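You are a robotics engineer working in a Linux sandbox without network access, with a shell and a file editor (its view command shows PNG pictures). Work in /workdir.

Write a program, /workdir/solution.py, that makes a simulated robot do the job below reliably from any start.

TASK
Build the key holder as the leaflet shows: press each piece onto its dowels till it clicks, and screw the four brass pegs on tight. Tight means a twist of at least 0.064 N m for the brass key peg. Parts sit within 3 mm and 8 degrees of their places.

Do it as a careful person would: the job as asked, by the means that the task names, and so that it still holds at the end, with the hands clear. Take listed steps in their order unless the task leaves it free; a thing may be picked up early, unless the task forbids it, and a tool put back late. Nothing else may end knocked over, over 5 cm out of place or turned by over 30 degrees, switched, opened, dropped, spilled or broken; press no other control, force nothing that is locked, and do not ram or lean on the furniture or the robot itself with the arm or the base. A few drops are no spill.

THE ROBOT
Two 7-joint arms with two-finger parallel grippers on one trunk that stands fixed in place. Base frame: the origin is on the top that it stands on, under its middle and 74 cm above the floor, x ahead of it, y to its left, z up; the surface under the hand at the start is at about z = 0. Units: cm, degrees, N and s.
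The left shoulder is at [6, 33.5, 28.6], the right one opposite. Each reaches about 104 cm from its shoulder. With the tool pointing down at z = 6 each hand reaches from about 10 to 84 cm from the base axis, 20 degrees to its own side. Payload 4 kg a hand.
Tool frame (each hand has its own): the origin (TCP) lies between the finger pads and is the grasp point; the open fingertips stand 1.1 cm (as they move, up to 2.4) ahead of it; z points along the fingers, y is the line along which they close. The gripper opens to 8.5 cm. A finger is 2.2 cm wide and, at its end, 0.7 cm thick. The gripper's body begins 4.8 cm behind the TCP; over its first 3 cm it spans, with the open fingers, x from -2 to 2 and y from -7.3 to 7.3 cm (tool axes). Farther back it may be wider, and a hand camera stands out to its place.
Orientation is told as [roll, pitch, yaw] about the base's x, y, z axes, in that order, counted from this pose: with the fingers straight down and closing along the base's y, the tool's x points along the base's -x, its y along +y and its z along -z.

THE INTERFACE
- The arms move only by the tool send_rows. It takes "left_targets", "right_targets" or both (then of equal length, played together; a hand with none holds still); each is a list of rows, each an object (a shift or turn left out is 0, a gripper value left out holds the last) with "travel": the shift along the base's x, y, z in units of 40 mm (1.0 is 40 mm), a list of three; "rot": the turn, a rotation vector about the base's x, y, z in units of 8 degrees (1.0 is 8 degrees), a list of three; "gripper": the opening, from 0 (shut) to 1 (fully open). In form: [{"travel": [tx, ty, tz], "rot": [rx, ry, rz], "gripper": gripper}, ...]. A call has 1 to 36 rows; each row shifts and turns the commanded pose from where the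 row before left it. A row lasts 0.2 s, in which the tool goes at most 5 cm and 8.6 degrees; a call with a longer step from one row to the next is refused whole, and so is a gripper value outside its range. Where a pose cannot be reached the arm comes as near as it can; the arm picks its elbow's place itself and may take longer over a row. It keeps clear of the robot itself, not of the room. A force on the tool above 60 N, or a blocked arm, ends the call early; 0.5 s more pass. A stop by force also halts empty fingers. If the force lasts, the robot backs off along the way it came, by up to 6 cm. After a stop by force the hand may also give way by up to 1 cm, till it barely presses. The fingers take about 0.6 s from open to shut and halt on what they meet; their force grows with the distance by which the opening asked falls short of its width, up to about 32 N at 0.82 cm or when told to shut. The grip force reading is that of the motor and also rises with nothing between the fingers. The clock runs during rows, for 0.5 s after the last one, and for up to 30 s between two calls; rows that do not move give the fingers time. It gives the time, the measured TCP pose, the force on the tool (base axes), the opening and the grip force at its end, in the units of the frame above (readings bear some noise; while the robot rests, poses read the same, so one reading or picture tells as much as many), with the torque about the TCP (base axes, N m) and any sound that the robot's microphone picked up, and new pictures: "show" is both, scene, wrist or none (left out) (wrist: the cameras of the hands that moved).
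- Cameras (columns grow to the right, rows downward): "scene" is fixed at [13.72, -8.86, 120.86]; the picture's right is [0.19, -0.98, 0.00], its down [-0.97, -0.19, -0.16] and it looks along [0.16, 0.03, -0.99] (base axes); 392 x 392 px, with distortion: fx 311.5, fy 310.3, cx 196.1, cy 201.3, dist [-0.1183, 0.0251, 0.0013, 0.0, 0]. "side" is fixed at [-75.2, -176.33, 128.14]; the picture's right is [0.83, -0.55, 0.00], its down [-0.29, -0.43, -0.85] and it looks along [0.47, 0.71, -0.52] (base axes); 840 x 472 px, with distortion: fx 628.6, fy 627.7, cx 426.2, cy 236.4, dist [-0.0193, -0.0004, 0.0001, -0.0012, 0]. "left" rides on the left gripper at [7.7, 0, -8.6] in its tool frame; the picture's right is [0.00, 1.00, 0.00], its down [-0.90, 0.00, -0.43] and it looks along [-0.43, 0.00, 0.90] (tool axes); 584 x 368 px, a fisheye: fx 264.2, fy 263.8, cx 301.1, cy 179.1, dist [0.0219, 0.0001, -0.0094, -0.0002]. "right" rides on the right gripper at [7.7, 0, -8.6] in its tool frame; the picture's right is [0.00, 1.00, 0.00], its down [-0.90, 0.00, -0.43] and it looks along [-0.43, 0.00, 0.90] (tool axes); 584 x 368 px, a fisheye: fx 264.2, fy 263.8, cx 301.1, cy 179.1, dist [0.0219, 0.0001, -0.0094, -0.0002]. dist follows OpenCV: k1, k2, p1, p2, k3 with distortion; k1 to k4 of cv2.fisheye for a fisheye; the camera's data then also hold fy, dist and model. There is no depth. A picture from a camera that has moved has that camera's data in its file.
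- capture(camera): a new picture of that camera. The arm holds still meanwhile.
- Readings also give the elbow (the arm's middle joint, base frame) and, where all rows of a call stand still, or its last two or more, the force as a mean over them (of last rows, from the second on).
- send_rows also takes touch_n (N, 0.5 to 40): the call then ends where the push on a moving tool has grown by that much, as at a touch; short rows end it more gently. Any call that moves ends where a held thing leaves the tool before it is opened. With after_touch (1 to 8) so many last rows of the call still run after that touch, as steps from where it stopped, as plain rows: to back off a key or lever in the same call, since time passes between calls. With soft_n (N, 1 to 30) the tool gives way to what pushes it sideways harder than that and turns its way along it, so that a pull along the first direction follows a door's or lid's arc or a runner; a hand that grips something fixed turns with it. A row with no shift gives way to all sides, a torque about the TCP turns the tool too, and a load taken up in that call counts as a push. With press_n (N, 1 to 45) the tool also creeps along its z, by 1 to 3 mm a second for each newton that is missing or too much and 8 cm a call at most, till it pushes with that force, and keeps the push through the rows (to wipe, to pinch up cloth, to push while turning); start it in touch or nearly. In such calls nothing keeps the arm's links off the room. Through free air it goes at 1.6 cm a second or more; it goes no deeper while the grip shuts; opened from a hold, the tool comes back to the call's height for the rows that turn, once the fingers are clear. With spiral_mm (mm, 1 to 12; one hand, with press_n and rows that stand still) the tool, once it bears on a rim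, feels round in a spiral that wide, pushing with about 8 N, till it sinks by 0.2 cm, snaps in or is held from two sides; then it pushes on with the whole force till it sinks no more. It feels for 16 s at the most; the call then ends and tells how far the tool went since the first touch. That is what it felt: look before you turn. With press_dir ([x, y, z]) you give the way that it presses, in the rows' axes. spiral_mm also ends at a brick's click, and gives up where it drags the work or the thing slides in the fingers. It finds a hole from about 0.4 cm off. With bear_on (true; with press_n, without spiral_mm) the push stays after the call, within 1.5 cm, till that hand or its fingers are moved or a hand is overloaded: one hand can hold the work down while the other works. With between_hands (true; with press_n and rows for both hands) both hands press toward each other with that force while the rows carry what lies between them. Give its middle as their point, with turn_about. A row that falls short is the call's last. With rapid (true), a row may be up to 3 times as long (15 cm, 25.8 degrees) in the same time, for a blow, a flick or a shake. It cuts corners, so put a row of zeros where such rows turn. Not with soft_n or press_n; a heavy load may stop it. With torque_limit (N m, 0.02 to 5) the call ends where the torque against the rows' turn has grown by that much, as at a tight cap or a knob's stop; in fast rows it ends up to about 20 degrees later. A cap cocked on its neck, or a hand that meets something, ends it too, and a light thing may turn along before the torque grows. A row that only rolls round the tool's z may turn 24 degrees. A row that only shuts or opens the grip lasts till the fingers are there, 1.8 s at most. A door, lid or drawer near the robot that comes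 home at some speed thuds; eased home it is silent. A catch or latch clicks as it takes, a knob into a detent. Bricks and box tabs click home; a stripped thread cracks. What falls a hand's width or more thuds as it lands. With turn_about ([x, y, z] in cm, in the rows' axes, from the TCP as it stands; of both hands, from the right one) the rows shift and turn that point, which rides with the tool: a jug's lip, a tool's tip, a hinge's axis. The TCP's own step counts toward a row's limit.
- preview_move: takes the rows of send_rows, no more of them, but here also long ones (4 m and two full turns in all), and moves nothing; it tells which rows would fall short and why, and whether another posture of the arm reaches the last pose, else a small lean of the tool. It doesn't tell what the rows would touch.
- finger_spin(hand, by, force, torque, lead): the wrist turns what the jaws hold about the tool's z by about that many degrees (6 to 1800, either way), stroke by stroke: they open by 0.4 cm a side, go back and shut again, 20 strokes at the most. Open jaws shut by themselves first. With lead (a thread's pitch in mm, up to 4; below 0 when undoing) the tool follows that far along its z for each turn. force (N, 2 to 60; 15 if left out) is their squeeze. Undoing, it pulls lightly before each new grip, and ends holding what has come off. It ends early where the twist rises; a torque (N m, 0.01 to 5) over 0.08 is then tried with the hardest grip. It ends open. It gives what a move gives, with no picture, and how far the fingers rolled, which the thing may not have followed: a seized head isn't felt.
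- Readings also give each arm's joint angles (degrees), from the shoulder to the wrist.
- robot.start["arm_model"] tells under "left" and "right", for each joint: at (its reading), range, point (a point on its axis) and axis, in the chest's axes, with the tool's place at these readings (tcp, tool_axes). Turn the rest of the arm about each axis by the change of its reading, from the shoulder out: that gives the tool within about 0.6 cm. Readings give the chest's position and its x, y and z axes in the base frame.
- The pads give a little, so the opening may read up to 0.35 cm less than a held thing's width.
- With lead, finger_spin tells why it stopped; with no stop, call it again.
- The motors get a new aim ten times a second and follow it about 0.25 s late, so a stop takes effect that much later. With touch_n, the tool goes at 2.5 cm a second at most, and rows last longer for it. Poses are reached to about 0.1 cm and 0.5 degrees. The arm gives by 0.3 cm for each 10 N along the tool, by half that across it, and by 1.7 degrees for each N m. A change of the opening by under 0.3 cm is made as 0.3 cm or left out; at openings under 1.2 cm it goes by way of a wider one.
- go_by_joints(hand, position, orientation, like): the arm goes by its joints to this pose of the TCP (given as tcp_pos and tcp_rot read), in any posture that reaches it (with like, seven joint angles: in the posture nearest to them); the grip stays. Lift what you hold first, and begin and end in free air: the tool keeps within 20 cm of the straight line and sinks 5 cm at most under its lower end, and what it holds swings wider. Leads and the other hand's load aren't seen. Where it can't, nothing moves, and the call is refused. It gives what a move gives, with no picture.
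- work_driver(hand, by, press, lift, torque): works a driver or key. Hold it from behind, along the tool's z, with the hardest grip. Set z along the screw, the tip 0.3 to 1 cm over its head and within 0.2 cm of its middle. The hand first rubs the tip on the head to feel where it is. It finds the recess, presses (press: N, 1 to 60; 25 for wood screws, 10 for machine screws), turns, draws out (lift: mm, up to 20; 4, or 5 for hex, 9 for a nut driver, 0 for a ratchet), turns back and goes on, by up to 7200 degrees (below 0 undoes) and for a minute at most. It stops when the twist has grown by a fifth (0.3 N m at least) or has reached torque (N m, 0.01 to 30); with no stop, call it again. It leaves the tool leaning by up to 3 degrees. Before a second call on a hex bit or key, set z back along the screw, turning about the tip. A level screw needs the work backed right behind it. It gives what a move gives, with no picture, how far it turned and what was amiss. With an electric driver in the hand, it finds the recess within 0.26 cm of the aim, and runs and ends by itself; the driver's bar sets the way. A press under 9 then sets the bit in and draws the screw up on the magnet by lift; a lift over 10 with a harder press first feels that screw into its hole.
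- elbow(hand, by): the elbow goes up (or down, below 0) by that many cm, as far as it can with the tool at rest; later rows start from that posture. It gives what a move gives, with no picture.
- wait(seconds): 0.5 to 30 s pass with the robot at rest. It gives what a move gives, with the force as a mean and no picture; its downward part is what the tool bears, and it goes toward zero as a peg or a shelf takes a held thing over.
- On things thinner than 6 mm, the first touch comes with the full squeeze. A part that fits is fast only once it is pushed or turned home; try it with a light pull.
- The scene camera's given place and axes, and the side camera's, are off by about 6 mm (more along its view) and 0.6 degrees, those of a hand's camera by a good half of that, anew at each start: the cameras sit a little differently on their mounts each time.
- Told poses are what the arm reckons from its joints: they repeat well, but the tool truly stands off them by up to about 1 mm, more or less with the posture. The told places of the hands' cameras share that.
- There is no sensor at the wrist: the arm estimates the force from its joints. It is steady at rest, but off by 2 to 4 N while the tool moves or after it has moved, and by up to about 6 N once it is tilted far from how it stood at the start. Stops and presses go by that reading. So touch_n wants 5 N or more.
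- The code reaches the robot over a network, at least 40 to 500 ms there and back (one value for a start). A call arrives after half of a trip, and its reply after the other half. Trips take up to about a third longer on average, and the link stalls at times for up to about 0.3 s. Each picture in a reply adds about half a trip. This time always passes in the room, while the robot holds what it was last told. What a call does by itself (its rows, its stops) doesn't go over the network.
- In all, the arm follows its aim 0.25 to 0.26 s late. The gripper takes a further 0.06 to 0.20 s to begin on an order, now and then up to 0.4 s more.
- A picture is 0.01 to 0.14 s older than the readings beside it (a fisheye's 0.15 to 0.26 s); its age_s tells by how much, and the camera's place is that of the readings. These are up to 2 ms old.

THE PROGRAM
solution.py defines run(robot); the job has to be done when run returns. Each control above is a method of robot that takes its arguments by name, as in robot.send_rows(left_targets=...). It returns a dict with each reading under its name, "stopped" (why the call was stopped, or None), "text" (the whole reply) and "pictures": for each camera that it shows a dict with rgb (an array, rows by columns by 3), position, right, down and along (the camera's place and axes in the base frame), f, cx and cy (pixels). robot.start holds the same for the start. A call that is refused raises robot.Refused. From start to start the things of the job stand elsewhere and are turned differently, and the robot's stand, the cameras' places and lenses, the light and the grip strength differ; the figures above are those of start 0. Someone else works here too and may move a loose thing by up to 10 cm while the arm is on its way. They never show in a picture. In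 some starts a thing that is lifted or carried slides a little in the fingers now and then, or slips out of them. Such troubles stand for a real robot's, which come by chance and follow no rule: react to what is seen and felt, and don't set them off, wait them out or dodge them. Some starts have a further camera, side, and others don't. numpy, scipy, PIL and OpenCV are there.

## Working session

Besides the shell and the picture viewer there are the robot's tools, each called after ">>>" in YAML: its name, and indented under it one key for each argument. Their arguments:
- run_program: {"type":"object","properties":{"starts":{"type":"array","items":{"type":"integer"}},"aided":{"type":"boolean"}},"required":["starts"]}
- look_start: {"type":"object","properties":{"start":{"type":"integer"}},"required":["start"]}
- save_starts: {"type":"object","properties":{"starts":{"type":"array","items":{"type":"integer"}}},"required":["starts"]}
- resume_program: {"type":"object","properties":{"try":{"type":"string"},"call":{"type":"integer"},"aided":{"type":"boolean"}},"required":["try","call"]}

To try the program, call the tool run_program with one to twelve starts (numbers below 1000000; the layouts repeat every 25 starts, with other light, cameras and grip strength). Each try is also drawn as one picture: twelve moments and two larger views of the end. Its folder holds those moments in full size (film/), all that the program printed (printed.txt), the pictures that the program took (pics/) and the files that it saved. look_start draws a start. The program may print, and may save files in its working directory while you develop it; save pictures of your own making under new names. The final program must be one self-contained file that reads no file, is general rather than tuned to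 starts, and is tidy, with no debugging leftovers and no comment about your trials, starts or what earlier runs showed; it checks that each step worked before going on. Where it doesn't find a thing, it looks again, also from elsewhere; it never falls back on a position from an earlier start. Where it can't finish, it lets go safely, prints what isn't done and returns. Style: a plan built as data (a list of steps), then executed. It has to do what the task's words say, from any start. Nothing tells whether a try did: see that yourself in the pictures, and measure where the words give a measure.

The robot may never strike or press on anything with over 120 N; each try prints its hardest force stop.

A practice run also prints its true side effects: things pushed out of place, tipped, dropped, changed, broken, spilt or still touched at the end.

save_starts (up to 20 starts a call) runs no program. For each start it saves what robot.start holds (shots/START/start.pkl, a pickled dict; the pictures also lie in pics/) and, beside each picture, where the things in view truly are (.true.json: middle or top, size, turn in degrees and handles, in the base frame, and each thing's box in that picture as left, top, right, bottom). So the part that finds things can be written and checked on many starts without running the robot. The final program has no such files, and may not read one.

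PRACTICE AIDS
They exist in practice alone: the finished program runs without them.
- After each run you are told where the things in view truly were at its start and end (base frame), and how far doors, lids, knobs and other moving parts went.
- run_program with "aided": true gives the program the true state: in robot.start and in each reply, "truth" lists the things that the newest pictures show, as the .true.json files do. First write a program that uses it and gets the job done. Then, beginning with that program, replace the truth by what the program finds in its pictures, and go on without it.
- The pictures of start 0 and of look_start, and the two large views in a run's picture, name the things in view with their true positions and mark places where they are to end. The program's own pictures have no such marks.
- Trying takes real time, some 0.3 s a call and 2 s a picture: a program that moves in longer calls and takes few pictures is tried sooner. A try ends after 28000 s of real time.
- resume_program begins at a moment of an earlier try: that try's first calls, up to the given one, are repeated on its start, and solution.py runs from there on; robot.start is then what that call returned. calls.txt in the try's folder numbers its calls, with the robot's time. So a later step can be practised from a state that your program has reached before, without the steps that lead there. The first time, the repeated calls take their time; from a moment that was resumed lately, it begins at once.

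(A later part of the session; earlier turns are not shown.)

```bash
cd /workdir; cat src/e_room.py src/ee_parts.py
```

```text
# ---------------------------------------------------------------------------------------------
# Finding the big things by their colours. A colour is a tint of View.tints and its tolerance.
# ---------------------------------------------------------------------------------------------

GREY = ((0, 0, 0), (0.45, 0.07, 0.07))
WOOD = ((0.25, 0.19, 0.36), (0.35, 0.08, 0.14))
PAPER = ((0.6, 0.04, 0.05), (0.4, 0.1, 0.12))

LEAFLET_SIZE, LEAFLET_LEAN, LEAFLET_DEPTH = (42.0, 29.7), 64.0, 20.0


def likeness(tints, colour):
    return 1 / (1 + (((tints - colour[0]) / colour[1]) ** 2).sum(axis=-1) ** 3)


def grid(*ranges):
    return np.stack(np.meshgrid(*ranges, indexing="ij"), axis=-1).reshape(-1, len(ranges))


def along_outline(outline, margin, count):
    """Points spread along a convex outline, this far outside of it."""
    sides = np.roll(outline, -1, axis=0) - outline
    shares = (np.arange(count) + 0.5) / count
    return np.concatenate([corner + shares[:, None] * side + margin * unit(side[::-1] * (1, -1))
                           for corner, side in zip(outline, sides)])


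def raised(points, z=0.0):
    return np.c_[points, np.full(len(points), z)]


def match_colour(views, colour, inside, outside, frame, places, steps):
    """The pose at which the inside points have the colour and the others have not, and how clearly.

    places are the x, y and turn in the frame to begin with, and steps their spacing.
    """
    maps = [np.dstack([view.free * likeness(view.tints, colour), view.free]).astype(np.float32) for view in views]
    points = np.r_[inside, outside]
    weights = np.r_[np.full(len(inside), 1 / len(inside)), np.full(len(outside), -1 / len(outside))]

    def scores(batch):
        flat = (points[:, 0] + 1j * points[:, 1]) * np.exp(1j * np.radians(batch[:, 2:])) + batch[:, :1] + 1j * batch[:, 1:2]
        world = apply(frame, np.dstack([flat.real, flat.imag, np.broadcast_to(points[:, 2], flat.shape)]))
        seen = sum(sample(image, view.project(world)) for view, image in zip(views, maps))
        return (seen[..., 0] + 0.003) / (seen[..., 1] + 0.01) @ weights

    steps = np.array(steps, float)
    for keep in (12, 6, 3, 1, 1):
        values = np.concatenate([scores(batch) for batch in np.array_split(places, len(places) // 2000 + 1)])
        best = places[np.argsort(-values)[:keep]]
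        steps /= 2
        places = (best[:, None] + grid(*[[-2, -1, 0, 1, 2] if step else [0] for step in steps]) * steps).reshape(-1, 3)
    x, y, angle = best[0]
    return frame @ shift(x, y) @ turn(z=angle), values.max()


def find_board(views, near=None):
    inside = raised(np.r_[along_outline(BOARD.outline, -0.7, 6), along_outline(BOARD.outline, -2.5, 4)], BOARD_TOP)
    outside = raised(np.r_[along_outline(BOARD.outline, 0.7, 6), along_outline(BOARD.outline, 2.5, 4)], BOARD_TOP)
    if near is None:
        return match_colour(views, WOOD, inside, outside, np.eye(4), grid(range(6, 70, 4), range(-48, 49, 4), range(0, 360, 15)), (4, 4, 15))
    return match_colour(views, WOOD, inside, outside, near, grid(range(-4, 5, 2), range(-4, 5, 2), range(-8, 9, 4)), (2, 2, 4))


def find_leaflet(views, board):
    """The pose of the middle of the leaflet's lower edge; it stands facing the board."""
    face = rectangle(*LEAFLET_SIZE, 0, LEAFLET_SIZE[1] / 2)
    inside, outside = (apply(turn(x=LEAFLET_LEAN), raised(np.r_[along_outline(face, 0.6 * side, 8), along_outline(face, 1.8 * side, 5)]))
                       for side in (-1, 1))
    return match_colour(views, PAPER, inside, outside, board, grid(range(-45, 46, 3), range(21, 52, 2), range(-24, 25, 6)), (3, 2, 6))


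def find_table(views, board):
    """The lower and upper corner of the table top in the board's frame."""
    xs, ys = np.arange(-90, 90.1, 1.0), np.arange(-60, 75.1, 1.0)
    world = apply(board, raised(grid(xs, ys)))
    votes = []
    for view in views:
        pixels = view.project(world)
        tints = sample(view.tints, pixels.reshape(len(xs), len(ys), 2))
        coloured = np.linalg.norm(tints[..., 1:], axis=2) > 0.25
        votes.append(view.shows(pixels).reshape(coloured.shape) * (likeness(tints, GREY) - coloured))
    votes = np.sign(np.round(np.sum(votes, axis=0)))

    def end(places, profile, side):
        beyond = side * places > 20
        return (places[beyond][::side])[np.cumsum(profile[beyond][::side] + 0.01).argmax()]

    low, high = np.array([-50, -20]), np.array([50, 40])
    for _ in range(2):
        across = votes[:, (ys > low[1]) & (ys < high[1])].mean(axis=1)
        along = votes[(xs > low[0]) & (xs < high[0])].mean(axis=0)
        low, high = (np.array([end(xs, across, side), end(ys, along, side)]) for side in (-1, 1))
    return low, high


# ---------------------------------------------------------------------------------------------
# Finding the parts
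# ---------------------------------------------------------------------------------------------

SURE = 0.45
FAINT = (MORTAR, SIEVE)             # their colour is nearly the table's


@dataclass(eq=False)
class Part:
    kind: Kind
    pose: np.ndarray
    score: float = 1.0
    step: Step = None               # where it has been fitted

    @property
    def corners(self):
        return apply(self.pose, self.kind.solid.corners)

    @property
    def upright(self):
        return self.pose[2, 2] > 0.9

    def overlaps(self, other):
        return any(b.kind.solid.contains(apply(inverse(b.pose) @ a.pose, 0.7 * a.kind.solid.skin)).any()
                   for a, b in ((self, other), (other, self)))


def colour_of(kind, slack=1.0):
    spread = 0.07 + 0.25 * math.hypot(*kind.tint[1:])
    return kind.tint, slack * np.array([0.6, spread, spread])


def grown(mask, pixels):
    return cv2.dilate(mask.astype(np.uint8), cv2.getStructuringElement(cv2.MORPH_ELLIPSE, (2 * pixels + 1,) * 2)) > 0


def stands_out(tints):
    return (np.linalg.norm(tints[..., 1:], axis=-1) > 0.11) | (tints[..., 0] < -0.7)


def rate(view, kind, fit, mask):
    """How sure a match is: by its edges, by its colour, and by the bare table round it."""
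    inside = view.silhouette(kind.solid, fit.pose)
    margin = math.ceil(0.4 * view.scale(fit.pose[:3, 3]))
    around = view.tints[grown(inside, 2 * margin + 1) & ~grown(inside, margin + 1) & (mask > 0)]
    inside = view.tints[inside & (view.free > 0)]
    if not len(inside) or not len(around):
        return 0.0
    runs_on = np.mean(stands_out(around) * likeness(around, colour_of(kind)))
    return fit.support * min(1.0, fit.seen / 0.8) * likeness(inside.mean(axis=0), colour_of(kind)) * (1 - runs_on)


def fit_part(view, kind, place, reach, mask):
    """The best match of a loose part within reach of a place, in any way that it can rest.

    A bar is taken to lie about along the place's x.
    """
    scale = view.scale(place[:3, 3])
    step = min(12, 320 / (kind.solid.size.max() * scale))
    guesses = []
    for rest, period in kind.rests:
        for angle in step * np.arange(-4, 5) if kind in BARS else np.arange(0, period or 1, step):
            pose = place @ turn(z=angle) @ rest
            pixels, score = best_shift(view, [(kind.solid, pose)], math.ceil(reach * scale))
            guesses.append((score, shifted_in_picture(view, pose, pixels)))
    guesses.sort(key=lambda guess: -guess[0])
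    fits = [refine(view, [(kind.solid, np.eye(4))], pose, (0.4, 0.4, 0, 0, 0, 6), windows=(3.5, 2.5, 2.0, 1.5, 1.0, 0.8))
            for score, pose in guesses[:8] if score > max(0.12, 0.7 * guesses[0][0])]
    return max((Part(kind, fit.pose, rate(view, kind, fit, mask)) for fit in fits),
               key=lambda part: part.score, default=Part(kind, place, 0.0))


def detect(view, kinds, mask):
    """The loose parts of these kinds that the picture may show within the mask."""
    smooth = cv2.GaussianBlur(view.tints, (0, 0), 1.5)
    grain = cv2.cornerMinEigenVal(np.ascontiguousarray(smooth[..., 0]), 21)
    plain = stands_out(smooth)
    found = []
    for kind in kinds:
        coloured = (mask > 0) & (likeness(smooth, colour_of(kind, 1.25)) > 0.5)
        coloured &= (grain > 5e-4) & ~grown(np.linalg.norm(smooth[..., 1:], axis=2) > 0.2, 10) if kind in FAINT else plain
        for _ in range(3 if kind is PEG else 1):
            new = [part for patch in patches(coloured) for part in [fit_patch(view, kind, patch, mask)] if part and part.score > SURE]
            found += new
            for part in new:
                coloured &= ~grown(view.silhouette(kind.solid, part.pose), 3)
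    return found


def choose(sightings, known=()):
    """The surest sightings that together with the known parts make up no more than the kit."""
    chosen = list(known)
    for part in sorted(sightings, key=lambda part: -part.score - 0.008 * part.kind.solid.size.max()):
        wanted = sum(step.kind is part.kind for step in PLAN) - sum(other.kind is part.kind for other in chosen)
        if wanted > 0 and not any(part.overlaps(other) for other in chosen):
            chosen.append(part)
    return chosen


def patches(mask):
    mask = cv2.morphologyEx(mask.astype(np.uint8), cv2.MORPH_OPEN, np.ones((3, 3)))
    count, labels, stats, _ = cv2.connectedComponentsWithStats(cv2.morphologyEx(mask, cv2.MORPH_CLOSE, np.ones((7, 7))))
    return [np.argwhere(labels == label)[:, ::-1].astype(float) for label in range(1, count) if stats[label, 4] > 25]


def fit_patch(view, kind, pixels, mask):
    """The best match of a part with a patch of its colour."""
    points = view.on_level(pixels, min(kind.height, 3) * 0.7)[:, :2]
    (x, y), sides, angle = cv2.minAreaRect(points.astype(np.float32))
    size = kind.solid.size.max()
    area = len(pixels) / view.scale(np.array([x, y, 0])) ** 2
    if not 0.45 * size < max(sides) < 1.6 * size + 6 or area < (0.4 if kind in FAINT else 0.2) * size * kind.solid.size.min():
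        return None
    place = shift(x, y) @ turn(z=angle if sides[0] > sides[1] else angle + 90)
    return fit_part(view, kind, place, np.clip(1.2 + abs(max(sides) - size) / 2, 0, 4), mask)


def refit(view, part, axes, slack, blockers):
    """The pose of a held part in the picture, also if it has slid or tipped between the fingers."""
    bodies = [(part.kind.solid, np.eye(4))]
    best = refine(view, bodies, part.pose, slack, axes, blockers)
    wanted = best.support + 0.06
    for tilt in (0, -6, 6, -14, 14):
        pose = nudged(part.pose, np.array([0, 0, 0, 0, tilt, 0]), axes)
        pixels, _ = best_shift(view, [(part.kind.solid, pose)], math.ceil(view.scale(pose[:3, 3])))
        fit = refine(view, bodies, shifted_in_picture(view, pose, pixels), (0.5, 0.2, 0.5, 1, 6, 2), axes, blockers,
                     windows=(4, 3, 2.5, 2, 1.5, 1, 0.8))
        if fit.support > wanted and fit.seen > 0.7 * best.seen:
            best, wanted = fit, fit.support
    if best.support < 0.3:
        raise Setback(f"the {part.kind.name} is not to be made out in the fingers")
    return best.pose
```

```bash
cd /workdir; cat src/f_bench.py src/g_plan.py
```

```text
# ---------------------------------------------------------------------------------------------
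# The bench: what stands on it, and the ways of the hands between these things
# ---------------------------------------------------------------------------------------------

MAST = [drum(4.9, 0, 7), box((-8.5, 6.8), (-2.6, 2.6), (7, 11.5)), drum(2.6, 7, 45, -2)]


class Bench:
    def __init__(self, robot):
        self.link = Link(robot)
        self.hands = [Hand(self.link, "left"), Hand(self.link, "right")]
        self.board = None
        self.table = None           # its lower and upper corner in the board's frame
        self.furniture = {name: Hull(corners) for name, corners in enumerate(MAST)}
        self.parking = {}
        self.parts = []
        self.doubted = []           # sightings that a closer look did not bear out
        self.shunned = []           # the hands and poses of moves that went wrong

    def other(self, hand):
        return self.hands[hand is self.hands[0]]

    def look(self, hand=None):
        """A new picture of this hand's camera, or of the scene, without what the robot hides in it."""
        camera = hand.name if hand else "scene"
        view = View(self.link.call("capture", camera=camera)["pictures"][camera], hand.mount if hand else np.eye(4))
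        for each in self.hands:
            for corners in each.body()[:2 if each is hand else None]:
                view.cover(corners)
        for corners in gripper_pieces(hand.width) if hand else ():
            view.cover(apply(hand.pose, corners), 2)
        return view

    def bare_top(self, view, reach=52):
        """The mask of the table top within reach of the camera, without the furniture and the fitted parts."""
        points = view.on_level(view.pixels, 0)
        flat = apply(inverse(self.board), points)[..., :2]
        within = ((flat > self.table[0] + 1) & (flat < self.table[1] - 1)).all(axis=2)
        mask = view.free * within * (np.linalg.norm(points - view.eye, axis=2) < reach)
        for body in [*self.furniture.values(), *(part for part in self.parts if part.step)]:
            view.cover(body.corners, 0, mask)
        return mask

    def loose(self, kind):
        return [part for part in self.parts if part.kind is kind and not part.step]

    def landmarks(self):
        """The board, the fitted parts and the bare pins, in the board's frame."""
        fitted = [part for part in self.parts if part.step]
        pins = [pin for step in PLAN if not any(part.step is step for part in fitted) for pin in step.pins]
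        return [(BOARD, np.eye(4)), *pins, *((part.kind.solid, part.step.seat) for part in fitted)]

    def obstacles(self, hand, but=None, parked=False):
        """What this hand has to keep clear of; parked takes the other arm as out of the way."""
        other = self.other(hand)
        bodies = [hand.body()[0], *other.body()[:1 if parked else None]]
        bodies += [part.corners for part in self.parts if part not in (but, hand.holding)]
        return [*self.furniture.values(), *map(Hull, bodies)]

    def strain(self, hand, pose):
        """How awkward a pose is for the arm, or infinite if it is out of reach."""
        elbow = hand.elbow_at(pose)
        bearing, _, _, twist, *lean = hand.polar(pose)
        if elbow is None or abs(twist - 180) > 168:
            return math.inf
        span = np.linalg.norm(apply(pose, (0, 0, -hand.WRIST)) - hand.shoulder)
        strain = ((twist - 180) / 110) ** 4 + np.linalg.norm(lean) / 15 + max(0, 28 - span, 1.5 * (span - 68))
        strain += max(0, -hand.side * bearing - 60) / 8
        if self.table is not None:
            places = apply(inverse(self.board), [elbow, *apply(pose, [(0, 0, -hand.WRIST), (6, 0, -10), (0, 0, -6)])])[:, :2]
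            beyond = np.maximum(self.table[0] - places, places - self.table[1]).max(axis=1)
            strain += max(0, (beyond + (9, 5, 4, 6)).max()) / 2
        return strain

    def route(self, hand, goal, width):
        """A free way to the goal: up, round the shoulder, and down."""
        points, hulls = hand.shape(width), self.obstacles(hand)
        start, end = hand.present_polar(), hand.polar(goal)
        for height, ring in ((CRUISE, None), (CRUISE, 34), (CRUISE, 44), (12.5, None), (12.5, 34), (12.5, 44), (29, 44)):
            stops = [start, end] if ring is None else [start, *[[p[0], ring, *p[2:]] for p in (start, end)], end]
            places = np.concatenate([hand.arc(a, b) for a, b in zip(stops, stops[1:])])
            poses = [shift(z=max(0, height - apply(pose, points)[:, 2].min())) @ pose
                     for pose in (hand.from_polar(*place) for place in places)]
            if any(hand.elbow_at(pose) is None for pose in poses if distance(pose, hand.pose) > 8):
                continue
            gaps = [clearance(apply(pose, points), hulls) for pose in poses]
            if min(gaps) >= min(1.0, gaps[0] - 0.1, gaps[-1] - 0.1) and min(gaps) > 0:
                way = [*line(hand.pose, poses[0]), *poses, *line(poses[-1], goal)]
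                way = [step for a, b in zip([hand.pose, *way], way) for step in line(a, b, 4.5, 8.4)]
                if hand.can_follow(way):
                    return way
        return None

    def go(self, hand, goal, opening=None):
        """Takes a hand to the goal, after the other one has made way."""
        other = self.other(hand)
        if other in self.parking and not other.holding and distance(other.pose, self.parking[other]) > 1:
            self.travel(other, self.parking[other])
        self.travel(hand, goal, opening)

    def travel(self, hand, goal, opening=None):
        way = self.route(hand, goal, max(hand.width, opening or 0))
        if way is None:
            raise NoWay(f"the {hand.name} hand finds no free way")
        stopped = hand.follow(way, opening, rest=2)["stopped"]
        if stopped or np.linalg.norm(difference(goal, hand.pose)[:3]) > 1:
            raise Setback(f"the {hand.name} hand did not get there: {stopped or 'it fell short'}")

    def easiest(self, hand, poses, room=1.5):
        """Those of the poses that the open hand can take, the easiest first."""
        hulls, points = self.obstacles(hand, parked=True), hand_shape(hand.OPEN)
        rated = sorted((self.strain(hand, pose), index) for index, pose in enumerate(poses))
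        return (poses[index] for strain, index in rated
                if strain < math.inf and clearance(apply(poses[index], points), hulls) >= room)

    def look_from(self, hand, poses):
        """A picture from the easiest of these poses that the hand can get to."""
        for pose in islice(self.easiest(hand, poses), 4):
            try:
                self.go(hand, pose, hand.OPEN)
                return self.look(hand)
            except Setback as setback:
                print(f"Looking from elsewhere: {setback}.")
        return None

    def above(self, hand, point, z, twists):
        bearing, radius = hand.polar(shift(*point) @ DOWN)[:2]
        return [hand.from_polar(bearing, np.clip(radius, 17 + 0.85 * z, 62), z, twist) for twist in twists]


def get_bearings(bench):
    """Finds the board, the table and the leaflet, and corrects the places of the hands' cameras."""
    views = []
    for bearing in (None, 0, 25):
        for hand in bench.hands if bearing is not None else ():
            start = hand.present_polar()
            near = (start[0], 35, 19, start[3], 0, 0)
            places = np.r_[hand.arc(start, near), hand.arc(near, (hand.side * bearing, *near[1:]))]
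            hand.follow([hand.from_polar(*place) for place in places], hand.OPEN, rest=2)
        views += [bench.look(), *map(bench.look, bench.hands)]
        bench.board, clarity = find_board(views)
        if clarity > 0.6:
            break
    if clarity < 0.45:
        raise Setback("the board is not to be seen")
    bench.table = find_table(views, bench.board)
    note_leaflet(bench, views)
    middle = apply(bench.board, (0, 6, 0))
    for hand in bench.hands:
        places = [hand.from_polar(hand.side * bearing, 30, 15, 180) for bearing in range(-20, 101, 10)]
        bench.parking[hand] = min(places, key=lambda pose: 4 * bench.strain(hand, pose) - min(48, distance(pose, shift(*middle))))
    for hand in bench.hands:
        views += calibrate(bench, hand)
    note_leaflet(bench, views)
    outline = np.r_[BOARD.outline, along_outline(BOARD.outline, 1.8, 5)]
    bench.furniture["board"] = Hull(apply(bench.board, np.r_[raised(outline), raised(outline, BOARD_TOP)]))
    return views


def note_leaflet(bench, views):
    pose, clarity = find_leaflet(views, bench.board)
    if clarity > 0.25:
        width, length = LEAFLET_SIZE
        top = apply(turn(x=LEAFLET_LEAN), (0, length + 1, 0))
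        section = [(-1, 0), (top[1] - 1, top[2]), (top[1] + 1, top[2]), (LEAFLET_DEPTH, 0)]
        bench.furniture["leaflet"] = Hull(apply(pose, [(x, y, z) for x in (-width / 2 - 1, width / 2 + 1) for y, z in section]))


def calibrate(bench, hand):
    """Finds how the hand's camera truly sits, and the board's exact pose, from three sides."""
    sights = []
    for twists, z in (((90, 70, 110), 15), ((180, 160, 200), 15), ((270, 290, 250), 15), ((135, 120), 20), ((225, 240), 20)):
        view = bench.look_from(hand, bench.above(hand, apply(bench.board, (0, 6, 0)), z, twists))
        if view:
            fit = refine(view, [(BOARD, np.eye(4))], find_board([view], bench.board)[0], (1, 1, 1, 1, 1, 2), windows=(5, 4, 3, 2, 1.5))
            fit = refine(view, bench.landmarks(), fit.pose, (0.3, 0.3, 0.3, 1, 1, 1))
            if fit.support > 0.6:
                sights.append((view, fit))
        if len(sights) == 3:
            break
    else:
        raise Setback(f"the {hand.name} camera does not make out the board")

    def unpack(values):
        return nudged(np.eye(4), values[:6]), nudged(bench.board, np.r_[values[6:8], 0, 0, 0, values[8]])

    def misses(values):
        mount, board = unpack(values)
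        return np.concatenate([values[:6] / 0.5, *(
            np.linalg.solve(np.linalg.cholesky(fit.spread + 0.03 ** 2 * np.eye(6)),
                            difference(view.told @ mount @ inverse(view.pose) @ fit.pose, board)) for view, fit in sights)])

    hand.mount, bench.board = unpack(least_squares(misses, np.zeros(9)).x)
    for view, _ in sights:
        view.pose = view.told @ hand.mount
    return [view for view, _ in sights]


def sweep(bench, around=None):
    """Pictures of the table top, one after the other, till all of it has been seen."""
    cells = apply(bench.board, raised(grid(*(np.arange(low + 4, high - 3, 4.0) for low, high in zip(*bench.table))), 1.0))
    hulls = [*bench.furniture.values(), *(Hull(hand.body()[0]) for hand in bench.hands)]
    cells = cells[[clearance(cell[None], hulls) > 0.5 for cell in cells]]
    worth = np.ones(len(cells)) if around is None else 1 / (0.05 + (np.linalg.norm(cells - around, axis=1) / 25) ** 2)
    stations = []
    for hand in bench.hands:
        poses = [hand.from_polar(hand.side * bearing, radius, min(24, radius - 14), twist)
                 for bearing, radius, twist in grid(range(-90, 91, 15), (30, 38, 48, 58), (90, 180, 270))]
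        for pose in bench.easiest(hand, poses, 2.0):
            x, y, z = (apply(inverse(pose), cells) - CAMERA).T
            if bench.strain(hand, pose) < 2:
                stations.append((hand, pose, (x > -0.55 * z) & (x < 0.17 * z) & (np.abs(y) < 0.85 * z)))
    last = None
    while stations:
        gains = [worth[shown].sum() * (1.5 if hand is last else 1) for hand, _, shown in stations]
        last, pose, shown = stations.pop(int(np.argmax(gains)))
        if np.count_nonzero(worth[shown]) < 4:
            return
        view = bench.look_from(last, [pose])
        if view:
            worth[view.shows(view.project(cells), bench.bare_top(view, 47))] = 0
            yield view


def survey(bench):
    """Finds the parts, and takes note of whatever else stands on the table."""
    views = [(view, bench.bare_top(view)) for view in sweep(bench)]
    kinds = list(dict.fromkeys(step.kind for step in PLAN))
    bench.parts = choose([part for view, mask in views for part in detect(view, kinds, mask)])
    for view, mask in views:
        for part in bench.parts:
            view.cover(part.corners, 6, mask)
        for patch in patches((mask > 0) & (np.linalg.norm(view.tints[..., 1:], axis=2) > 0.5)):
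            (x, y), sides, _ = cv2.minAreaRect(view.on_level(patch, 4)[:, :2].astype(np.float32))
            if min(sides) > 4.5:
                bench.furniture[round(x / 8), round(y / 8)] = Hull(drum(5.5, 0, 10, x, y))


def search(bench, kind):
    """Looks for a missing part, beginning where it was last thought to be."""
    sightings, known = [], len(bench.parts)
    around = next((part.pose[:3, 3] for part in reversed(bench.doubted) if part.kind is kind), None)
    for view in sweep(bench, around):
        for part in detect(view, [kind], bench.bare_top(view)):
            part.score *= 0.75 ** sum(kind is other.kind and distance(part.pose, other.pose) < 2 for other in bench.doubted)
            sightings.append(part)
        if any(part.score > 0.6 for part in choose(sightings, bench.parts)[known:]):
            break
    bench.parts = choose(sightings, bench.parts)
    if len(bench.parts) == known:
        raise Setback(f"the {kind.name} is not to be seen")


# ---------------------------------------------------------------------------------------------
# Choosing a grip, and where to take a part with it
# ---------------------------------------------------------------------------------------------

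SLACK = 0.6                         # by how much the fingers open to let go among neighbours
LEANS = (0, 12, -12, 22, -22, 32, -32, 42, 52)


@dataclass(eq=False)
class Move:
    """One hand takes a part as it rests, and brings it to the target."""
    hand: Hand
    grip: np.ndarray                # the tool's pose in the part's frame
    width: float
    opening: float
    cost: float
    aim: str = None                 # "fit", "set down" or "hand over"
    target: np.ndarray = None
    swing: int = 0                  # how far the hand can turn clockwise at the target


def pinch(part, centre, yaw, lean, low):
    """The tool's pose and opening for a grip round this point, with the fingertips at the height low.

    A lean above zero tips the hand away from its camera.
    """
    frame = shift(*centre) @ turn(z=yaw)
    outline = apply(inverse(frame) @ part.pose, part.kind.solid.edges[:, :3])
    across = outline[np.abs(outline[:, 0]) < 1.15, 1]
    width = np.ptp(across)
    sine, cosine, rise = abs(math.sin(math.radians(lean))), math.cos(math.radians(lean)), max(0.3, centre[2] - low)
    wide = min(rise * cosine / max(sine, 1e-6), (2.2 - rise * sine) / cosine)
    side = -1 if lean < 0 else 1
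    corner = shift(side * (wide - rise * sine / cosine) / 2, (across.min() + across.max()) / 2, low - centre[2])
    return frame @ corner @ DOWN @ turn(y=lean) @ shift(1.1 * side, 0, -fingertip(width)), width


def holds(part, spare):
    """The middle, the yaw and the drawback of each way to hold a part; spare ones only serve to shift it."""
    kind, pose = part.kind, part.pose
    if kind is PEG and not part.upright:
        return [(apply(pose, (0, 0, 0.85)), heading(pose[:3, 2]), 0)]
    ways = [(x, y, angle, 0.3 * abs(x)) for x, y, angle in kind.holds]
    if spare and kind.holds is not ALL_ROUND:
        angle = kind.holds[0][2]
        length = kind.solid.size[angle // 90]
        if length < 7:
            ways.append((0, 0, angle + 90, 1.5))
        if length > 5:
            ways += [(*apply(turn(z=angle), (side * min(3.1, length / 2 - 1.1), 0, 0))[:2], angle, 1.2) for side in (-1, 1)]
    return [(apply(pose, (x, y, 0)), heading(pose[:3, 0]) + angle, cost) for x, y, angle, cost in ways]


class Planner:
    """Finds the next move for a part on the way to its place."""

    def __init__(self, bench, part, step):
        self.bench, self.part, self.step = bench, part, step
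        pins = [Hull(apply(bench.board @ pose, pin.corners)) for other in PLAN if other is not step for pin, pose in other.pins]
        self.hulls = {hand: bench.obstacles(hand, part, parked=True) + pins for hand in bench.hands}
        self.known = {}

    def cost(self, hand, pose, opening, room, extra=()):
        """How awkward and how tight it is to come down to a pose; infinite without this much room."""
        key = (hand, opening, room, len(extra), np.round(pose, 2).tobytes())
            cost = max(self.bench.strain(hand, pose), self.bench.strain(hand, shift(z=CRUISE) @ pose) - 1)
            if cost < math.inf:
                points = apply(pose, hand_shape(math.ceil(opening * 5) / 5))
                gap = clearance(points, self.hulls[hand])
                free = gap >= room and points[:, 2].min() > 0.15 and clearance(points, extra) > 0.1
                free = free and all(clearance(points + (0, 0, z), self.hulls[hand]) >= room for z in (3, CRUISE))
                cost += 2 * sum(other is hand and alike(pose, shunned) for other, shunned in self.bench.shunned)
                cost = cost + max(0, 2 - gap / (2 * room)) if free else math.inf
            self.known[key] = cost

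    def picks(self, part, leans, lows, spare=False):
        """The ways to take a part, the best first."""
        moves, itself = [], [Hull(part.corners)]
        for (centre, yaw, drawback), flip, lean, low in product(holds(part, spare), (0, 180), leans, lows):
            pose, width = pinch(part, centre, yaw + flip, lean, low)
            bite = part.corners[:, 2].max() - low
            drawback += max(0, apply(inverse(pose), part.corners)[:, 0].max() - CAMERA[0] - 1.5)
            for hand in self.bench.hands:
                cost, margin = min((self.cost(hand, pose, width + margin, 0.3, itself) + 2.2 - margin, margin) for margin in (2.2, 1.1))
                cost += drawback + 3 * max(0, 1.2 - bite) + 0.3 * abs(bite - 1.5) + 0.8 * (not alike(pose, hand.pose))
                if cost < math.inf:
                    moves.append(Move(hand, inverse(part.pose) @ pose, width, width + margin, cost))
        return sorted(moves, key=lambda move: move.cost)

    def fittings(self, part):
        """Moves that take a standing part straight to its place.

        The hand needs room to swing there: to screw a peg on, or to try the window the other way round.
        """
        kind, pitch = part.kind, part.kind.period or 15
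        lows = [1.9] if kind is PEG else np.arange(max(0.35, kind.height - 2.25), kind.height - 0.6, 0.3)
        seats = [self.bench.board @ self.step.seat @ turn(z=-angle) for angle in range(0, 360, pitch)]
        moves = []
        for move in self.picks(part, [0], lows) if part.upright else ():
            costs = [self.cost(move.hand, seat @ move.grip, move.width + SLACK + 0.4 * (kind is PEG), 0.12) for seat in seats]
            for swing, drawback in {WINDOW: [(90, 0)], PEG: [(120, 0), (60, 2), (30, 4)]}.get(kind, [(0, 0)]):
                worst = np.max([np.roll(costs, -count) for count in range(swing // pitch + 1)], axis=0)
                if worst.min() < math.inf:
                    moves.append(replace(move, aim="fit", cost=move.cost + worst.min() + drawback, target=seats[worst.argmin()], swing=swing))
        return sorted(moves, key=lambda move: move.cost)

    @cached_property
    def spots(self):
        """Free places on the table from which the part can be fitted, each with its drawback."""
        bench, seat = self.bench, self.bench.board @ self.step.seat
        cells = apply(bench.board, raised(grid(*(np.arange(low + 10, high - 9, 3.0) for low, high in zip(*bench.table))), 0.6))
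        fitters = [hand for hand in bench.hands if 25.5 < hand.polar(seat)[1] < 71]
        spots = []
        for cell in cells:
            stretch = min(abs(math.dist(cell[:2], hand.shoulder[:2]) - 44) for hand in fitters or bench.hands)
            gap = clearance(cell[None], self.hulls[bench.hands[0]], 9.0)
            if stretch < 20 and gap > 3.5:
                cramped = 0.15 * max(0, stretch - 8) + 0.4 * (9 - gap) + 0.25 * max(0, 16 - cell[0])
                spots.append((0.03 * math.dist(cell, self.part.pose[:3, 3]) + cramped, cell[:2]))
        spread = []
        for cost, spot in sorted(spots, key=lambda entry: entry[0]):
            if all(math.dist(spot, other) > 7 for _, other in spread):
                spread.append((cost, spot))
        return spread[:24]

    def settings(self, move, pose):
        """Ways to set the gripped part down with the tilt of this pose, the best first."""
        corners = self.part.kind.solid.edges[::3, :3]
        level = shift(z=-apply(pose, self.part.kind.solid.corners)[:, 2].min()) @ shift(*-pose[:2, 3]) @ pose
        options = [(drawback, shift(*spot) @ turn(z=yaw) @ level) for drawback, spot in self.spots for yaw in range(0, 360, 30)]
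        rated = [(drawback + self.bench.strain(move.hand, target @ move.grip), drawback, target) for drawback, target in options]
        for strain, drawback, target in sorted(rated, key=lambda entry: entry[0]):
            if strain < math.inf and clearance(apply(target, corners), self.hulls[move.hand], 3.0) > 2.2:
                cost = self.cost(move.hand, target @ move.grip, move.width + 1.6, 0.5)
                if cost < math.inf:
                    yield replace(move, aim="set down", cost=move.cost + drawback + cost, target=target)

    def showings(self, giver, grip):
        """Ways to hold out a bar, gripped across its height, to the other hand: its pose and that hand's grip."""
        end, height = np.sign(grip[0, 3]), self.part.kind.height
        other = shift(-2.3 * end, 0, height / 2 - 2.0 + fingertip(1.4)) @ turn(z=90 - 90 * end) @ DOWN
        taker = self.bench.other(giver)
        poses = [shift(x, y, 10.5) @ turn(z=yaw) @ turn(x=45) for x, y, yaw in grid(range(20, 51, 6), range(-20, 21, 10), range(0, 360, 20))]
        rated = [(self.bench.strain(giver, pose @ grip) + self.bench.strain(taker, pose @ other), pose) for pose in poses]
        for strain, pose in sorted(rated, key=lambda entry: entry[0]):
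            if strain < math.inf and clearance(apply(pose, self.part.kind.solid.edges[:, :3]), self.hulls[giver]) >= 2:
                stances = [(giver, pose @ grip), (giver, pose @ grip @ shift(z=-5)), (taker, pose @ other), (taker, pose @ other @ shift(z=-5))]
                if all(self.bench.strain(hand, stance) < math.inf and clearance(apply(stance, hand_shape(5)), self.hulls[hand]) >= 2
                       for hand, stance in stances):
                    yield pose, other

    def raisings(self, part):
        """Moves that bring a lying part upright."""
        if part.kind is PEG:
            for move in self.picks(part, (-20, -26, -32), [0.25]):
                if (part.pose @ move.grip)[:3, 2] @ part.pose[:3, 2] < 0:
                    settings = islice(self.settings(move, levelled(part.pose, UP)), 12)
                    yield from islice((each for each in settings if self.fittings(Part(PEG, each.target))), 2)
        else:
            for move in self.picks(part, [0], [0.25], spare=True):
                if move.grip[0, 3] * move.grip[0, 0] > 3 and all(
                        next(self.showings(move.hand, turn(y=angle) @ move.grip), None) for angle in (0, 180)):
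                    yield replace(move, aim="hand over")

    def advances(self, part):
        return iter(self.fittings(part) if part.upright else self.raisings(part))

    def moves(self):
        """The possible next moves, the best first: on toward the place, or else to where that is easier."""
        part = self.part
        direct = list(islice(self.advances(part), 4))
        bearable = 6 if part.upright else 14
        yield from (move for move in direct if move.cost < bearable)
        low = 0.3 if not part.upright else max(0.3, part.kind.height / 2 - 0.9)
        shifts = [shifting for move in self.picks(part, LEANS, [low], spare=True)[:5] for shifting in islice(self.settings(move, part.pose), 8)]
        for shifting in sorted(shifts, key=lambda move: move.cost):
            following = next(self.advances(Part(part.kind, shifting.target)), None)
            if following and following.cost + 2 < min((move.cost for move in direct), default=math.inf):
                yield shifting
        yield from (move for move in direct if move.cost >= bearable)
```

```bash
cd /workdir; cat src/h_take.py src/i_fit.py src/j_run.py; cat dev/x_log.py dev/build.sh
```

```text
# ---------------------------------------------------------------------------------------------
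# Taking a part, setting it down and handing it over
# ---------------------------------------------------------------------------------------------

def mesh_angle(view, pose):
    """By how much the sieve's wires are turned from the pose's axes."""
    ticks = np.linspace(-1.1, 1.1, 45)
    pixels = view.project(apply(pose, raised(grid(ticks, ticks), SIEVE.height / 2)))
    along_x, along_y = np.gradient(sample(view.tints[..., 0], pixels.reshape(45, 45, 2)))
    return np.angle(((along_x + 1j * along_y) ** 4).sum(), deg=True) / 4


def sight(bench, hand, part):
    """Takes a close look at a loose part. One that has gone from its place is sought round about."""
    view = bench.look(hand)
    mask = bench.bare_top(view)
    seen = fit_part(view, part.kind, shift(*part.pose[:2, 3]) @ turn(z=heading(part.pose[:3, 0])), 1.5, mask)
    if seen.score > SURE:
        part.pose = spun(seen.pose, mesh_angle(view, seen.pose)) if part.kind is SIEVE else seen.pose
        return True
    print(f"The {part.kind.name} is not where it was.")
    bench.parts.remove(part)
    bench.doubted.append(part)
    bench.parts = choose(detect(view, [part.kind], mask), bench.parts)
    return False


def approach(bench, step):
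    """Brings a hand over a part for this step; gives the part, and a move that a close look bears out."""
    seen = None
    for _ in range(8):
        if not bench.loose(step.kind):
            search(bench, step.kind)
        parts = sorted(bench.loose(step.kind), key=lambda part: (
            part is not seen, not part.upright, distance(part.pose, bench.board @ step.seat)))
        for part, move in ((part, move) for part in parts for move in islice(Planner(bench, part, step).moves(), 8)):
            lookout = move.hand.over(part.pose @ move.grip)
            if part is seen and alike(lookout, move.hand.pose):
                return part, move
            with suppress(NoWay):
                bench.go(move.hand, lookout, Hand.OPEN)
                break
        else:
            raise Setback(f"no hand can get at the {step.kind.name}")
        seen = part if sight(bench, move.hand, part) else None
    raise Setback(f"the {step.kind.name} is not to be made out")


def close_on(hand, part, grip, width):
    """Shuts the fingers, which centre the part between them and square it."""
    pose = part.pose
    hand.grip(0)
    if not -0.4 < hand.width - width < 0.3:
        hand.release(max(1.0, width + 1 - hand.width))
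        raise Setback(f"the fingers did not get the {part.kind.name} as meant")
    hand.holding = part
    hand.held = nudged(inverse(grip), difference(inverse(hand.pose) @ pose, inverse(grip)) * (1, 0, 1, 0, 1, 0))


def take(part, move):
    hand, pose = move.hand, part.pose @ move.grip
    hand.move(hand.over(pose), opening=move.opening, rest=3)
    if hand.move(pose, 1.0, touch_n=8)["stopped"]:
        raise Setback(f"the fingers met something by the {part.kind.name}")
    hand.settle(pose, 0.08, 0.6)
    close_on(hand, part, move.grip, move.width)


def set_down(bench, hand, target):
    part, pose = hand.holding, target @ inverse(hand.held)
    bench.go(hand, hand.over(pose))
    if hand.move(shift(z=0.9) @ pose, 1.0, touch_n=8)["stopped"]:
        raise Setback(f"something is in the way of the {part.kind.name}")
    if not hand.move(shift(z=-0.8) @ pose, 0.15, touch_n=5)["stopped"]:
        raise Setback(f"the {part.kind.name} did not meet the table")
    hand.release(1.6)
    part.pose = target
    hand.rise()


def put_away(bench, hand, step):
    """Sets the held part down on a free spot, in the way of resting that is nearest to how it is held."""
    part = hand.holding
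    side = max((rest[2, :3] * sign for rest, _ in part.kind.rests for sign in (1, -1)), key=lambda axis: axis @ part.pose[2, :3] + 0.1 * axis[2])
    level = levelled(part.pose, side)
    for move in islice(Planner(bench, part, step).settings(Move(hand, inverse(hand.held), hand.width, 0, 0), level), 6):
        with suppress(NoWay):
            bench.shunned.append((hand, move.target @ move.grip))
            return set_down(bench, hand, move.target)
    raise Setback(f"there is no room to set the {part.kind.name} down")


def shows_holes(view, part):
    """Whether the face that is taken for the part's top has the holes in it."""
    def lightness(points):
        pixels = view.project(apply(part.pose, raised(points, part.kind.height / 2)))
        return np.median(sample(view.tints[..., 0], pixels)) if view.shows(pixels).all() else math.nan

    darker = [lightness(circle(0.12, *hole, 8)) - lightness(circle(0.55, *hole, 12)) for hole in part.kind.holes]
    return any(by < -0.22 for by in darker)


def hand_over(bench, part, step, giver):
    """The other hand takes a lying bar by its faces, from the side without holes, and stands it up."""
    taker = bench.other(giver)
    for _ in range(2):
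        for pose, grip in islice(Planner(bench, part, step).showings(giver, inverse(giver.held)), 6):
            with suppress(NoWay):
                bench.go(giver, pose @ inverse(giver.held))
                bench.travel(taker, part.pose @ grip @ shift(z=-5), 4.5)
                break
        else:
            raise Setback("the hands cannot meet")
        view = bench.look(taker)
        part.pose = refit(view, part, giver.pose[:3, :3], (0.3, 0.2, 0.3, 1, 2, 1), [])
        if not shows_holes(view, part):
            break
        giver.held = giver.held @ turn(y=180)
    else:
        raise Setback(f"the {part.kind.name} shows holes on both sides")
    pose = part.pose @ grip
    taker.move(pose @ shift(z=-4))
    if taker.move(pose, 1.0, touch_n=8)["stopped"]:
        taker.move(pose @ shift(z=-5))
        raise Setback(f"the fingers met the {part.kind.name} too early")
    taker.settle(pose, 0.08, 0.6)
    close_on(taker, part, grip, part.kind.solid.size[1])
    giver.release(2.0)
    giver.move(giver.pose @ shift(z=-5), 1.5)
    part.pose = taker.pose @ taker.held
    put_away(bench, taker, step)


# ---------------------------------------------------------------------------------------------
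# Fitting a part
# ---------------------------------------------------------------------------------------------

def find_seat(bench, view, seat):
    """Where the picture shows a seat, going by the board, its pins and the fitted parts."""
    bodies = [(solid, inverse(seat) @ bench.board @ pose) for solid, pose in bench.landmarks()]
    blockers = [(part.kind.solid, part.pose) for part in bench.parts if part.pose[2, 3] > BOARD_TOP + 0.5]
    fit = refine(view, bodies, seat, (0.15, 0.15, 0.1, 0.3, 0.3, 0.4), blockers=blockers, windows=(4, 3, 2, 1.5, 1, 0.8))
    if fit.support < 0.4:
        raise Setback("the board is not to be made out")
    return fit.pose


def line_up(bench, hand, seat):
    """The tool's pose that puts the held part on its seat, from a picture of both."""
    view, part = bench.look(hand), hand.holding
    part.pose = refit(view, part, hand.pose[:3, :3], (0.12, 0.06, 0.06, 0.4, 0.5, 0.7), [])
    hand.held = inverse(hand.pose) @ part.pose
    return find_seat(bench, view, seat) @ inverse(hand.held)


def lower(bench, hand, seat):
    """Lowers the held part till it bears; gives the tool's pose at the seat and the height that is left."""
    solid = hand.holding.kind.solid
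    beside = [part.corners[:, 2].max() for part in bench.parts
              if part.step and clearance(apply(seat, solid.skin), [Hull(part.corners)]) < 0.5]
    height = max([BOARD_TOP + DOWEL_HEIGHT, *beside]) - BOARD_TOP + 0.4
    pose = shift(z=height) @ seat @ inverse(hand.held)
    if hand.move(shift(z=0.6) @ pose, 1.0, touch_n=8)["stopped"]:
        raise Setback("something lies on the board")
    hand.move(pose, 0.5, touch_n=8, rest=2)
    for _ in range(3):
        goal = line_up(bench, hand, seat)
        miss = difference(shift(z=height) @ goal, hand.pose)
        hand.settle(shift(z=height) @ goal)
        if np.linalg.norm(miss[:3]) < 0.3 and np.linalg.norm(miss[3:]) < 2:
            break
    close = shift(z=DOWEL_HEIGHT + 0.2) @ goal
    if not hand.move(close, 0.4, touch_n=6)["stopped"]:
        hand.settle(close)
        hand.move(shift(z=-0.2) @ goal, 0.1, touch_n=6)
    return goal, hand.pose[2, 3] - goal[2, 3]


def press_on(bench, move):
    hand, clicks = move.hand, bench.link.clicks
    seats = [move.target, spun(move.target, -move.swing)] * 2
    for seat in seats:
        if not alike(hand.holding.pose, seat):
            bench.go(hand, hand.over(seat @ inverse(hand.held)))
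        goal, height = lower(bench, hand, seat)
        if 0.55 < height < DOWEL_HEIGHT + 0.3:
            line_up(bench, hand, seat)
            hand.play([{}] * 4, press_n=14, spiral_mm=2.5)
            height = hand.pose[2, 3] - goal[2, 3]
        if height < 0.55:
            break
        hand.move(shift(z=2.5) @ hand.pose, 1.0)
    else:
        raise Setback(f"the {hand.holding.kind.name} does not find its dowels")
    for force in (12, 18, 24):
        if bench.link.clicks == clicks:
            hand.play([{}] * 6, press_n=force)
    line_up(bench, hand, seat)
    hand.release(SLACK)
    hand.rise()
    if bench.link.clicks == clicks:
        raise Setback("no click")


def screw_on(bench, move):
    hand, seat = move.hand, move.target
    bench.go(hand, hand.over(seat @ inverse(hand.held)))
    for _ in range(3):
        goal, height = lower(bench, hand, seat)
        if 0.55 < height < DOWEL_HEIGHT + 0.3:
            hand.play([{}] * 4, press_n=8, spiral_mm=2.5)
            height = hand.pose[2, 3] - goal[2, 3]
        if height < 0.55:
            break
        hand.move(shift(z=1.5) @ hand.pose, 1.0)
    else:
        raise Setback("the peg does not find its stud")
    start, rolled = hand.pose, 0
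    hand.holding = None
    while rolled < 1800:
        reply = bench.link.call("finger_spin", hand=hand.name, by=move.swing, force=20, torque=0.12, lead=1.0)
        rolled += reply["fingers rolled"]
        if reply["stopped"]:
            break
        hand.move(shift(z=-min(height, rolled / 3600)) @ start, swing=8.5)
    hand.rise()
    if "twist" not in (reply["stopped"] or ""):
        raise Setback(f"the peg did not come tight: {reply['stopped']}")


def check(bench, hand, step):
    """How a picture shows the step's part against its seat."""
    view = bench.look(hand)
    seat = find_seat(bench, view, bench.board @ step.seat)
    blockers = [(part.kind.solid, part.pose) for part in bench.parts if part.step and part.step is not step]
    fit = refine(view, [(step.kind.solid, np.eye(4))], seat, (0.2, 0.2, 0.3, 0, 0, 3), blockers=blockers)
    return fit, difference(fit.pose, seat)


# ---------------------------------------------------------------------------------------------
# Carrying out the plan
# ---------------------------------------------------------------------------------------------

def advance(bench, step):
    """Makes one move with a part for this step; says whether the part is now fitted."""
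    part, move = approach(bench, step)
    poses = [pose @ move.grip for pose in (part.pose, move.target) if pose is not None]
    try:
        take(part, move)
        if move.aim == "hand over":
            hand_over(bench, part, step, move.hand)
        elif move.aim == "set down":
            set_down(bench, move.hand, move.target)
        else:
            (screw_on if step.kind is PEG else press_on)(bench, move)
            part.pose, part.step = bench.board @ step.seat, step
            check(bench, move.hand, step)
    except Setback:
        bench.shunned += [(move.hand, pose) for pose in poses]
        raise
    return part.step is not None


def recover(bench, step):
    """Leaves both hands empty and clear of the work."""
    for hand in bench.hands:
        if hand.holding and hand.width < 0.5:
            bench.parts.remove(hand.holding)
            bench.doubted.append(hand.holding)
            hand.release(3)
        hand.rise()
        if hand.holding:
            put_away(bench, hand, step)


def carry_out(bench, step):
    bench.shunned.clear()
    for _ in range(14):
        try:
            recover(bench, step)
            if advance(bench, step):
                return
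        except Setback as setback:
            print(f"Trying again, as {setback}.")
    raise Setback(f"the {step.kind.name} could not be fitted")


def run(robot):
    bench = Bench(robot)
    try:
        get_bearings(bench)
        survey(bench)
        for step in PLAN:
            carry_out(bench, step)
    except Setback as setback:
        print(f"Stopping, as {setback}.")
    for hand in bench.parking:
        bench.travel(hand, bench.parking[hand])


import pickle, time, os
np.set_printoptions(precision=2, suppress=True, linewidth=170)
LOG = []; CALLS = []; TAG = ['']; NOTES = []; STATE = {}
_call = Link.call
def _snap():
    b = STATE.get('bench')
    if b is None or b.board is None: return None
    return dict(board=b.board.copy(), parts=[(p.kind.name, p.pose.copy(), PLAN.index(p.step) if p.step else None) for p in b.parts],
                hands=[(h.mount, b.parts.index(h.holding) if h.holding in b.parts else None, h.held) for h in b.hands])
def _logged(self, control, **a):
    r = _call(self, control, **a)
    CALLS.append((TAG[0], control, a, {k: v for k, v in r.items() if k not in ('pictures', 'truth')}))
    if control == 'capture':
        LOG.append((TAG[0], r['pictures'][a['camera']], {**{k: v for k, v in self.reading.items() if k != 'pictures'}, 'truth': r.get('truth'), 'camera': a['camera'], 'state': _snap(), 'call': len(CALLS)}))
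    if control == 'preview_move' and 'every row is in reach' not in r['text']: note('PREVIEW', r['text'][:200].replace('\n', ' '))
    if r.get('heard'): note('HEARD', r['heard'])
    return r
Link.call = _logged
def note(*a):
    b = STATE.get('bench')
    NOTES.append('%4.0f c%d p%d ' % (b.link.reading['time'] if b else 0, len(CALLS), len(LOG)) + ' '.join(str(x) for x in a))
_print = print
def print(*a):
    note('PRINT', *a); _print('t%.0f' % STATE['bench'].link.reading['time'], *a)
def save():
    pickle.dump(LOG, open('log.pkl', 'wb')); pickle.dump(CALLS, open('calls.pkl', 'wb')); open('notes.txt', 'w').write('\n'.join(NOTES) + '\n')
    b = STATE['bench']
    if b.parking: pickle.dump(dict(board=b.board, table=b.table, mounts=[h.mount for h in b.hands], furniture={k: h.corners for k, h in b.furniture.items()}, parking=[b.parking.get(h) for h in b.hands]), open('bench.pkl', 'wb'))
_init = Bench.__init__
def _binit(self, robot):
    _init(self, robot); STATE['bench'] = self
Bench.__init__ = _binit
def hook(name, before=None, after=None):
    f = globals()[name]
    def g(*a, **k):
        old = TAG[0]; TAG[0] = name
        pre = before(*a, **k) if before else None
        try: r = f(*a, **k)
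        finally: TAG[0] = old
        if after: after(r, pre, *a, **k)
        return r
    globals()[name] = g
def _desc(part, m):
    a = m.hand.polar(part.pose @ m.grip); s = '%s %s %s at %s r%.0f t%.0f l%.0f w%.2f' % (part.kind.name, m.aim, m.hand.name, part.pose[:3, 3], a[1], a[3], np.linalg.norm(a[4:]), m.width)
    if m.target is not None: s += ' -> %s t%.0f' % (m.target[:3, 3], m.hand.polar(m.target @ m.grip)[3])
    return s + ' c%.1f' % m.cost
hook('get_bearings', after=lambda r, p, b: note('board', b.board[:2, 3], heading(b.board[:3, 0]), b.table, [difference(h.mount, np.eye(4)) for h in b.hands]))
hook('survey', after=lambda r, p, b: note('survey', len(b.parts), [k for k in b.furniture], ['%s %.2f' % (x.kind.name[:4], x.score) for x in b.parts if x.score < 0.6]))
hook('search', before=lambda b, k: note('search', k.name))
hook('sight', before=lambda b, h, p: p.pose, after=lambda r, p0, b, h, p: note('  sight', p.kind.name, r, (p.pose - p0)[:3, 3]))
hook('take', before=lambda p, m: note('take', _desc(p, m)), after=lambda r, p0, p, m: note('  grip w%.2f F%.0f' % (m.hand.width, m.hand.read('gripper_force'))))
hook('set_down', after=lambda r, p0, b, h, t: note('  set down'))
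hook('hand_over')
hook('shows_holes', after=lambda r, p0, v, p: note('  holes', r))
hook('line_up', before=lambda b, h, s: (h.held, h.pose), after=lambda r, p0, b, h, s: note('  line_up held', difference(h.held, p0[0]), 'miss', np.r_[p0[1][:3, :3].T @ difference(r, p0[1])[:3], p0[1][:3, :3].T @ difference(r, p0[1])[3:]]))
hook('lower', after=lambda r, p0, b, h, s: note('  lower h%.2f' % r[1], 'off', h.pose[:3, :3].T @ difference(h.pose, r[0])[:3], '%.2f' % difference(h.pose, r[0])[5], 'F', h.read('force')))
hook('check', after=lambda r, p0, b, h, s: note('  check', r if not isinstance(r, tuple) else ('%.2f %.2f' % (r[0].support, r[0].seen), r[1])))
_play = Hand.play
def _lplay(self, rows, **o):
    p0 = self.pose; r = _play(self, rows, **o)
    if 'press_n' in o: note('  press', o, 'went', p0[:3, :3].T @ difference(self.pose, p0)[:3], '%.2f' % difference(self.pose, p0)[5], 'F', self.read('force'), (r['stopped'] or '')[28:70])
    return r
Hand.play = _lplay
_run = run
def run(robot):
    try: _run(robot)
    finally: save()
#!/bin/bash
# usage: build.sh files...  -> solution.py
cat "$@" > /workdir/solution.py && python -m py_compile /workdir/solution.py && wc -l /workdir/solution.py
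```

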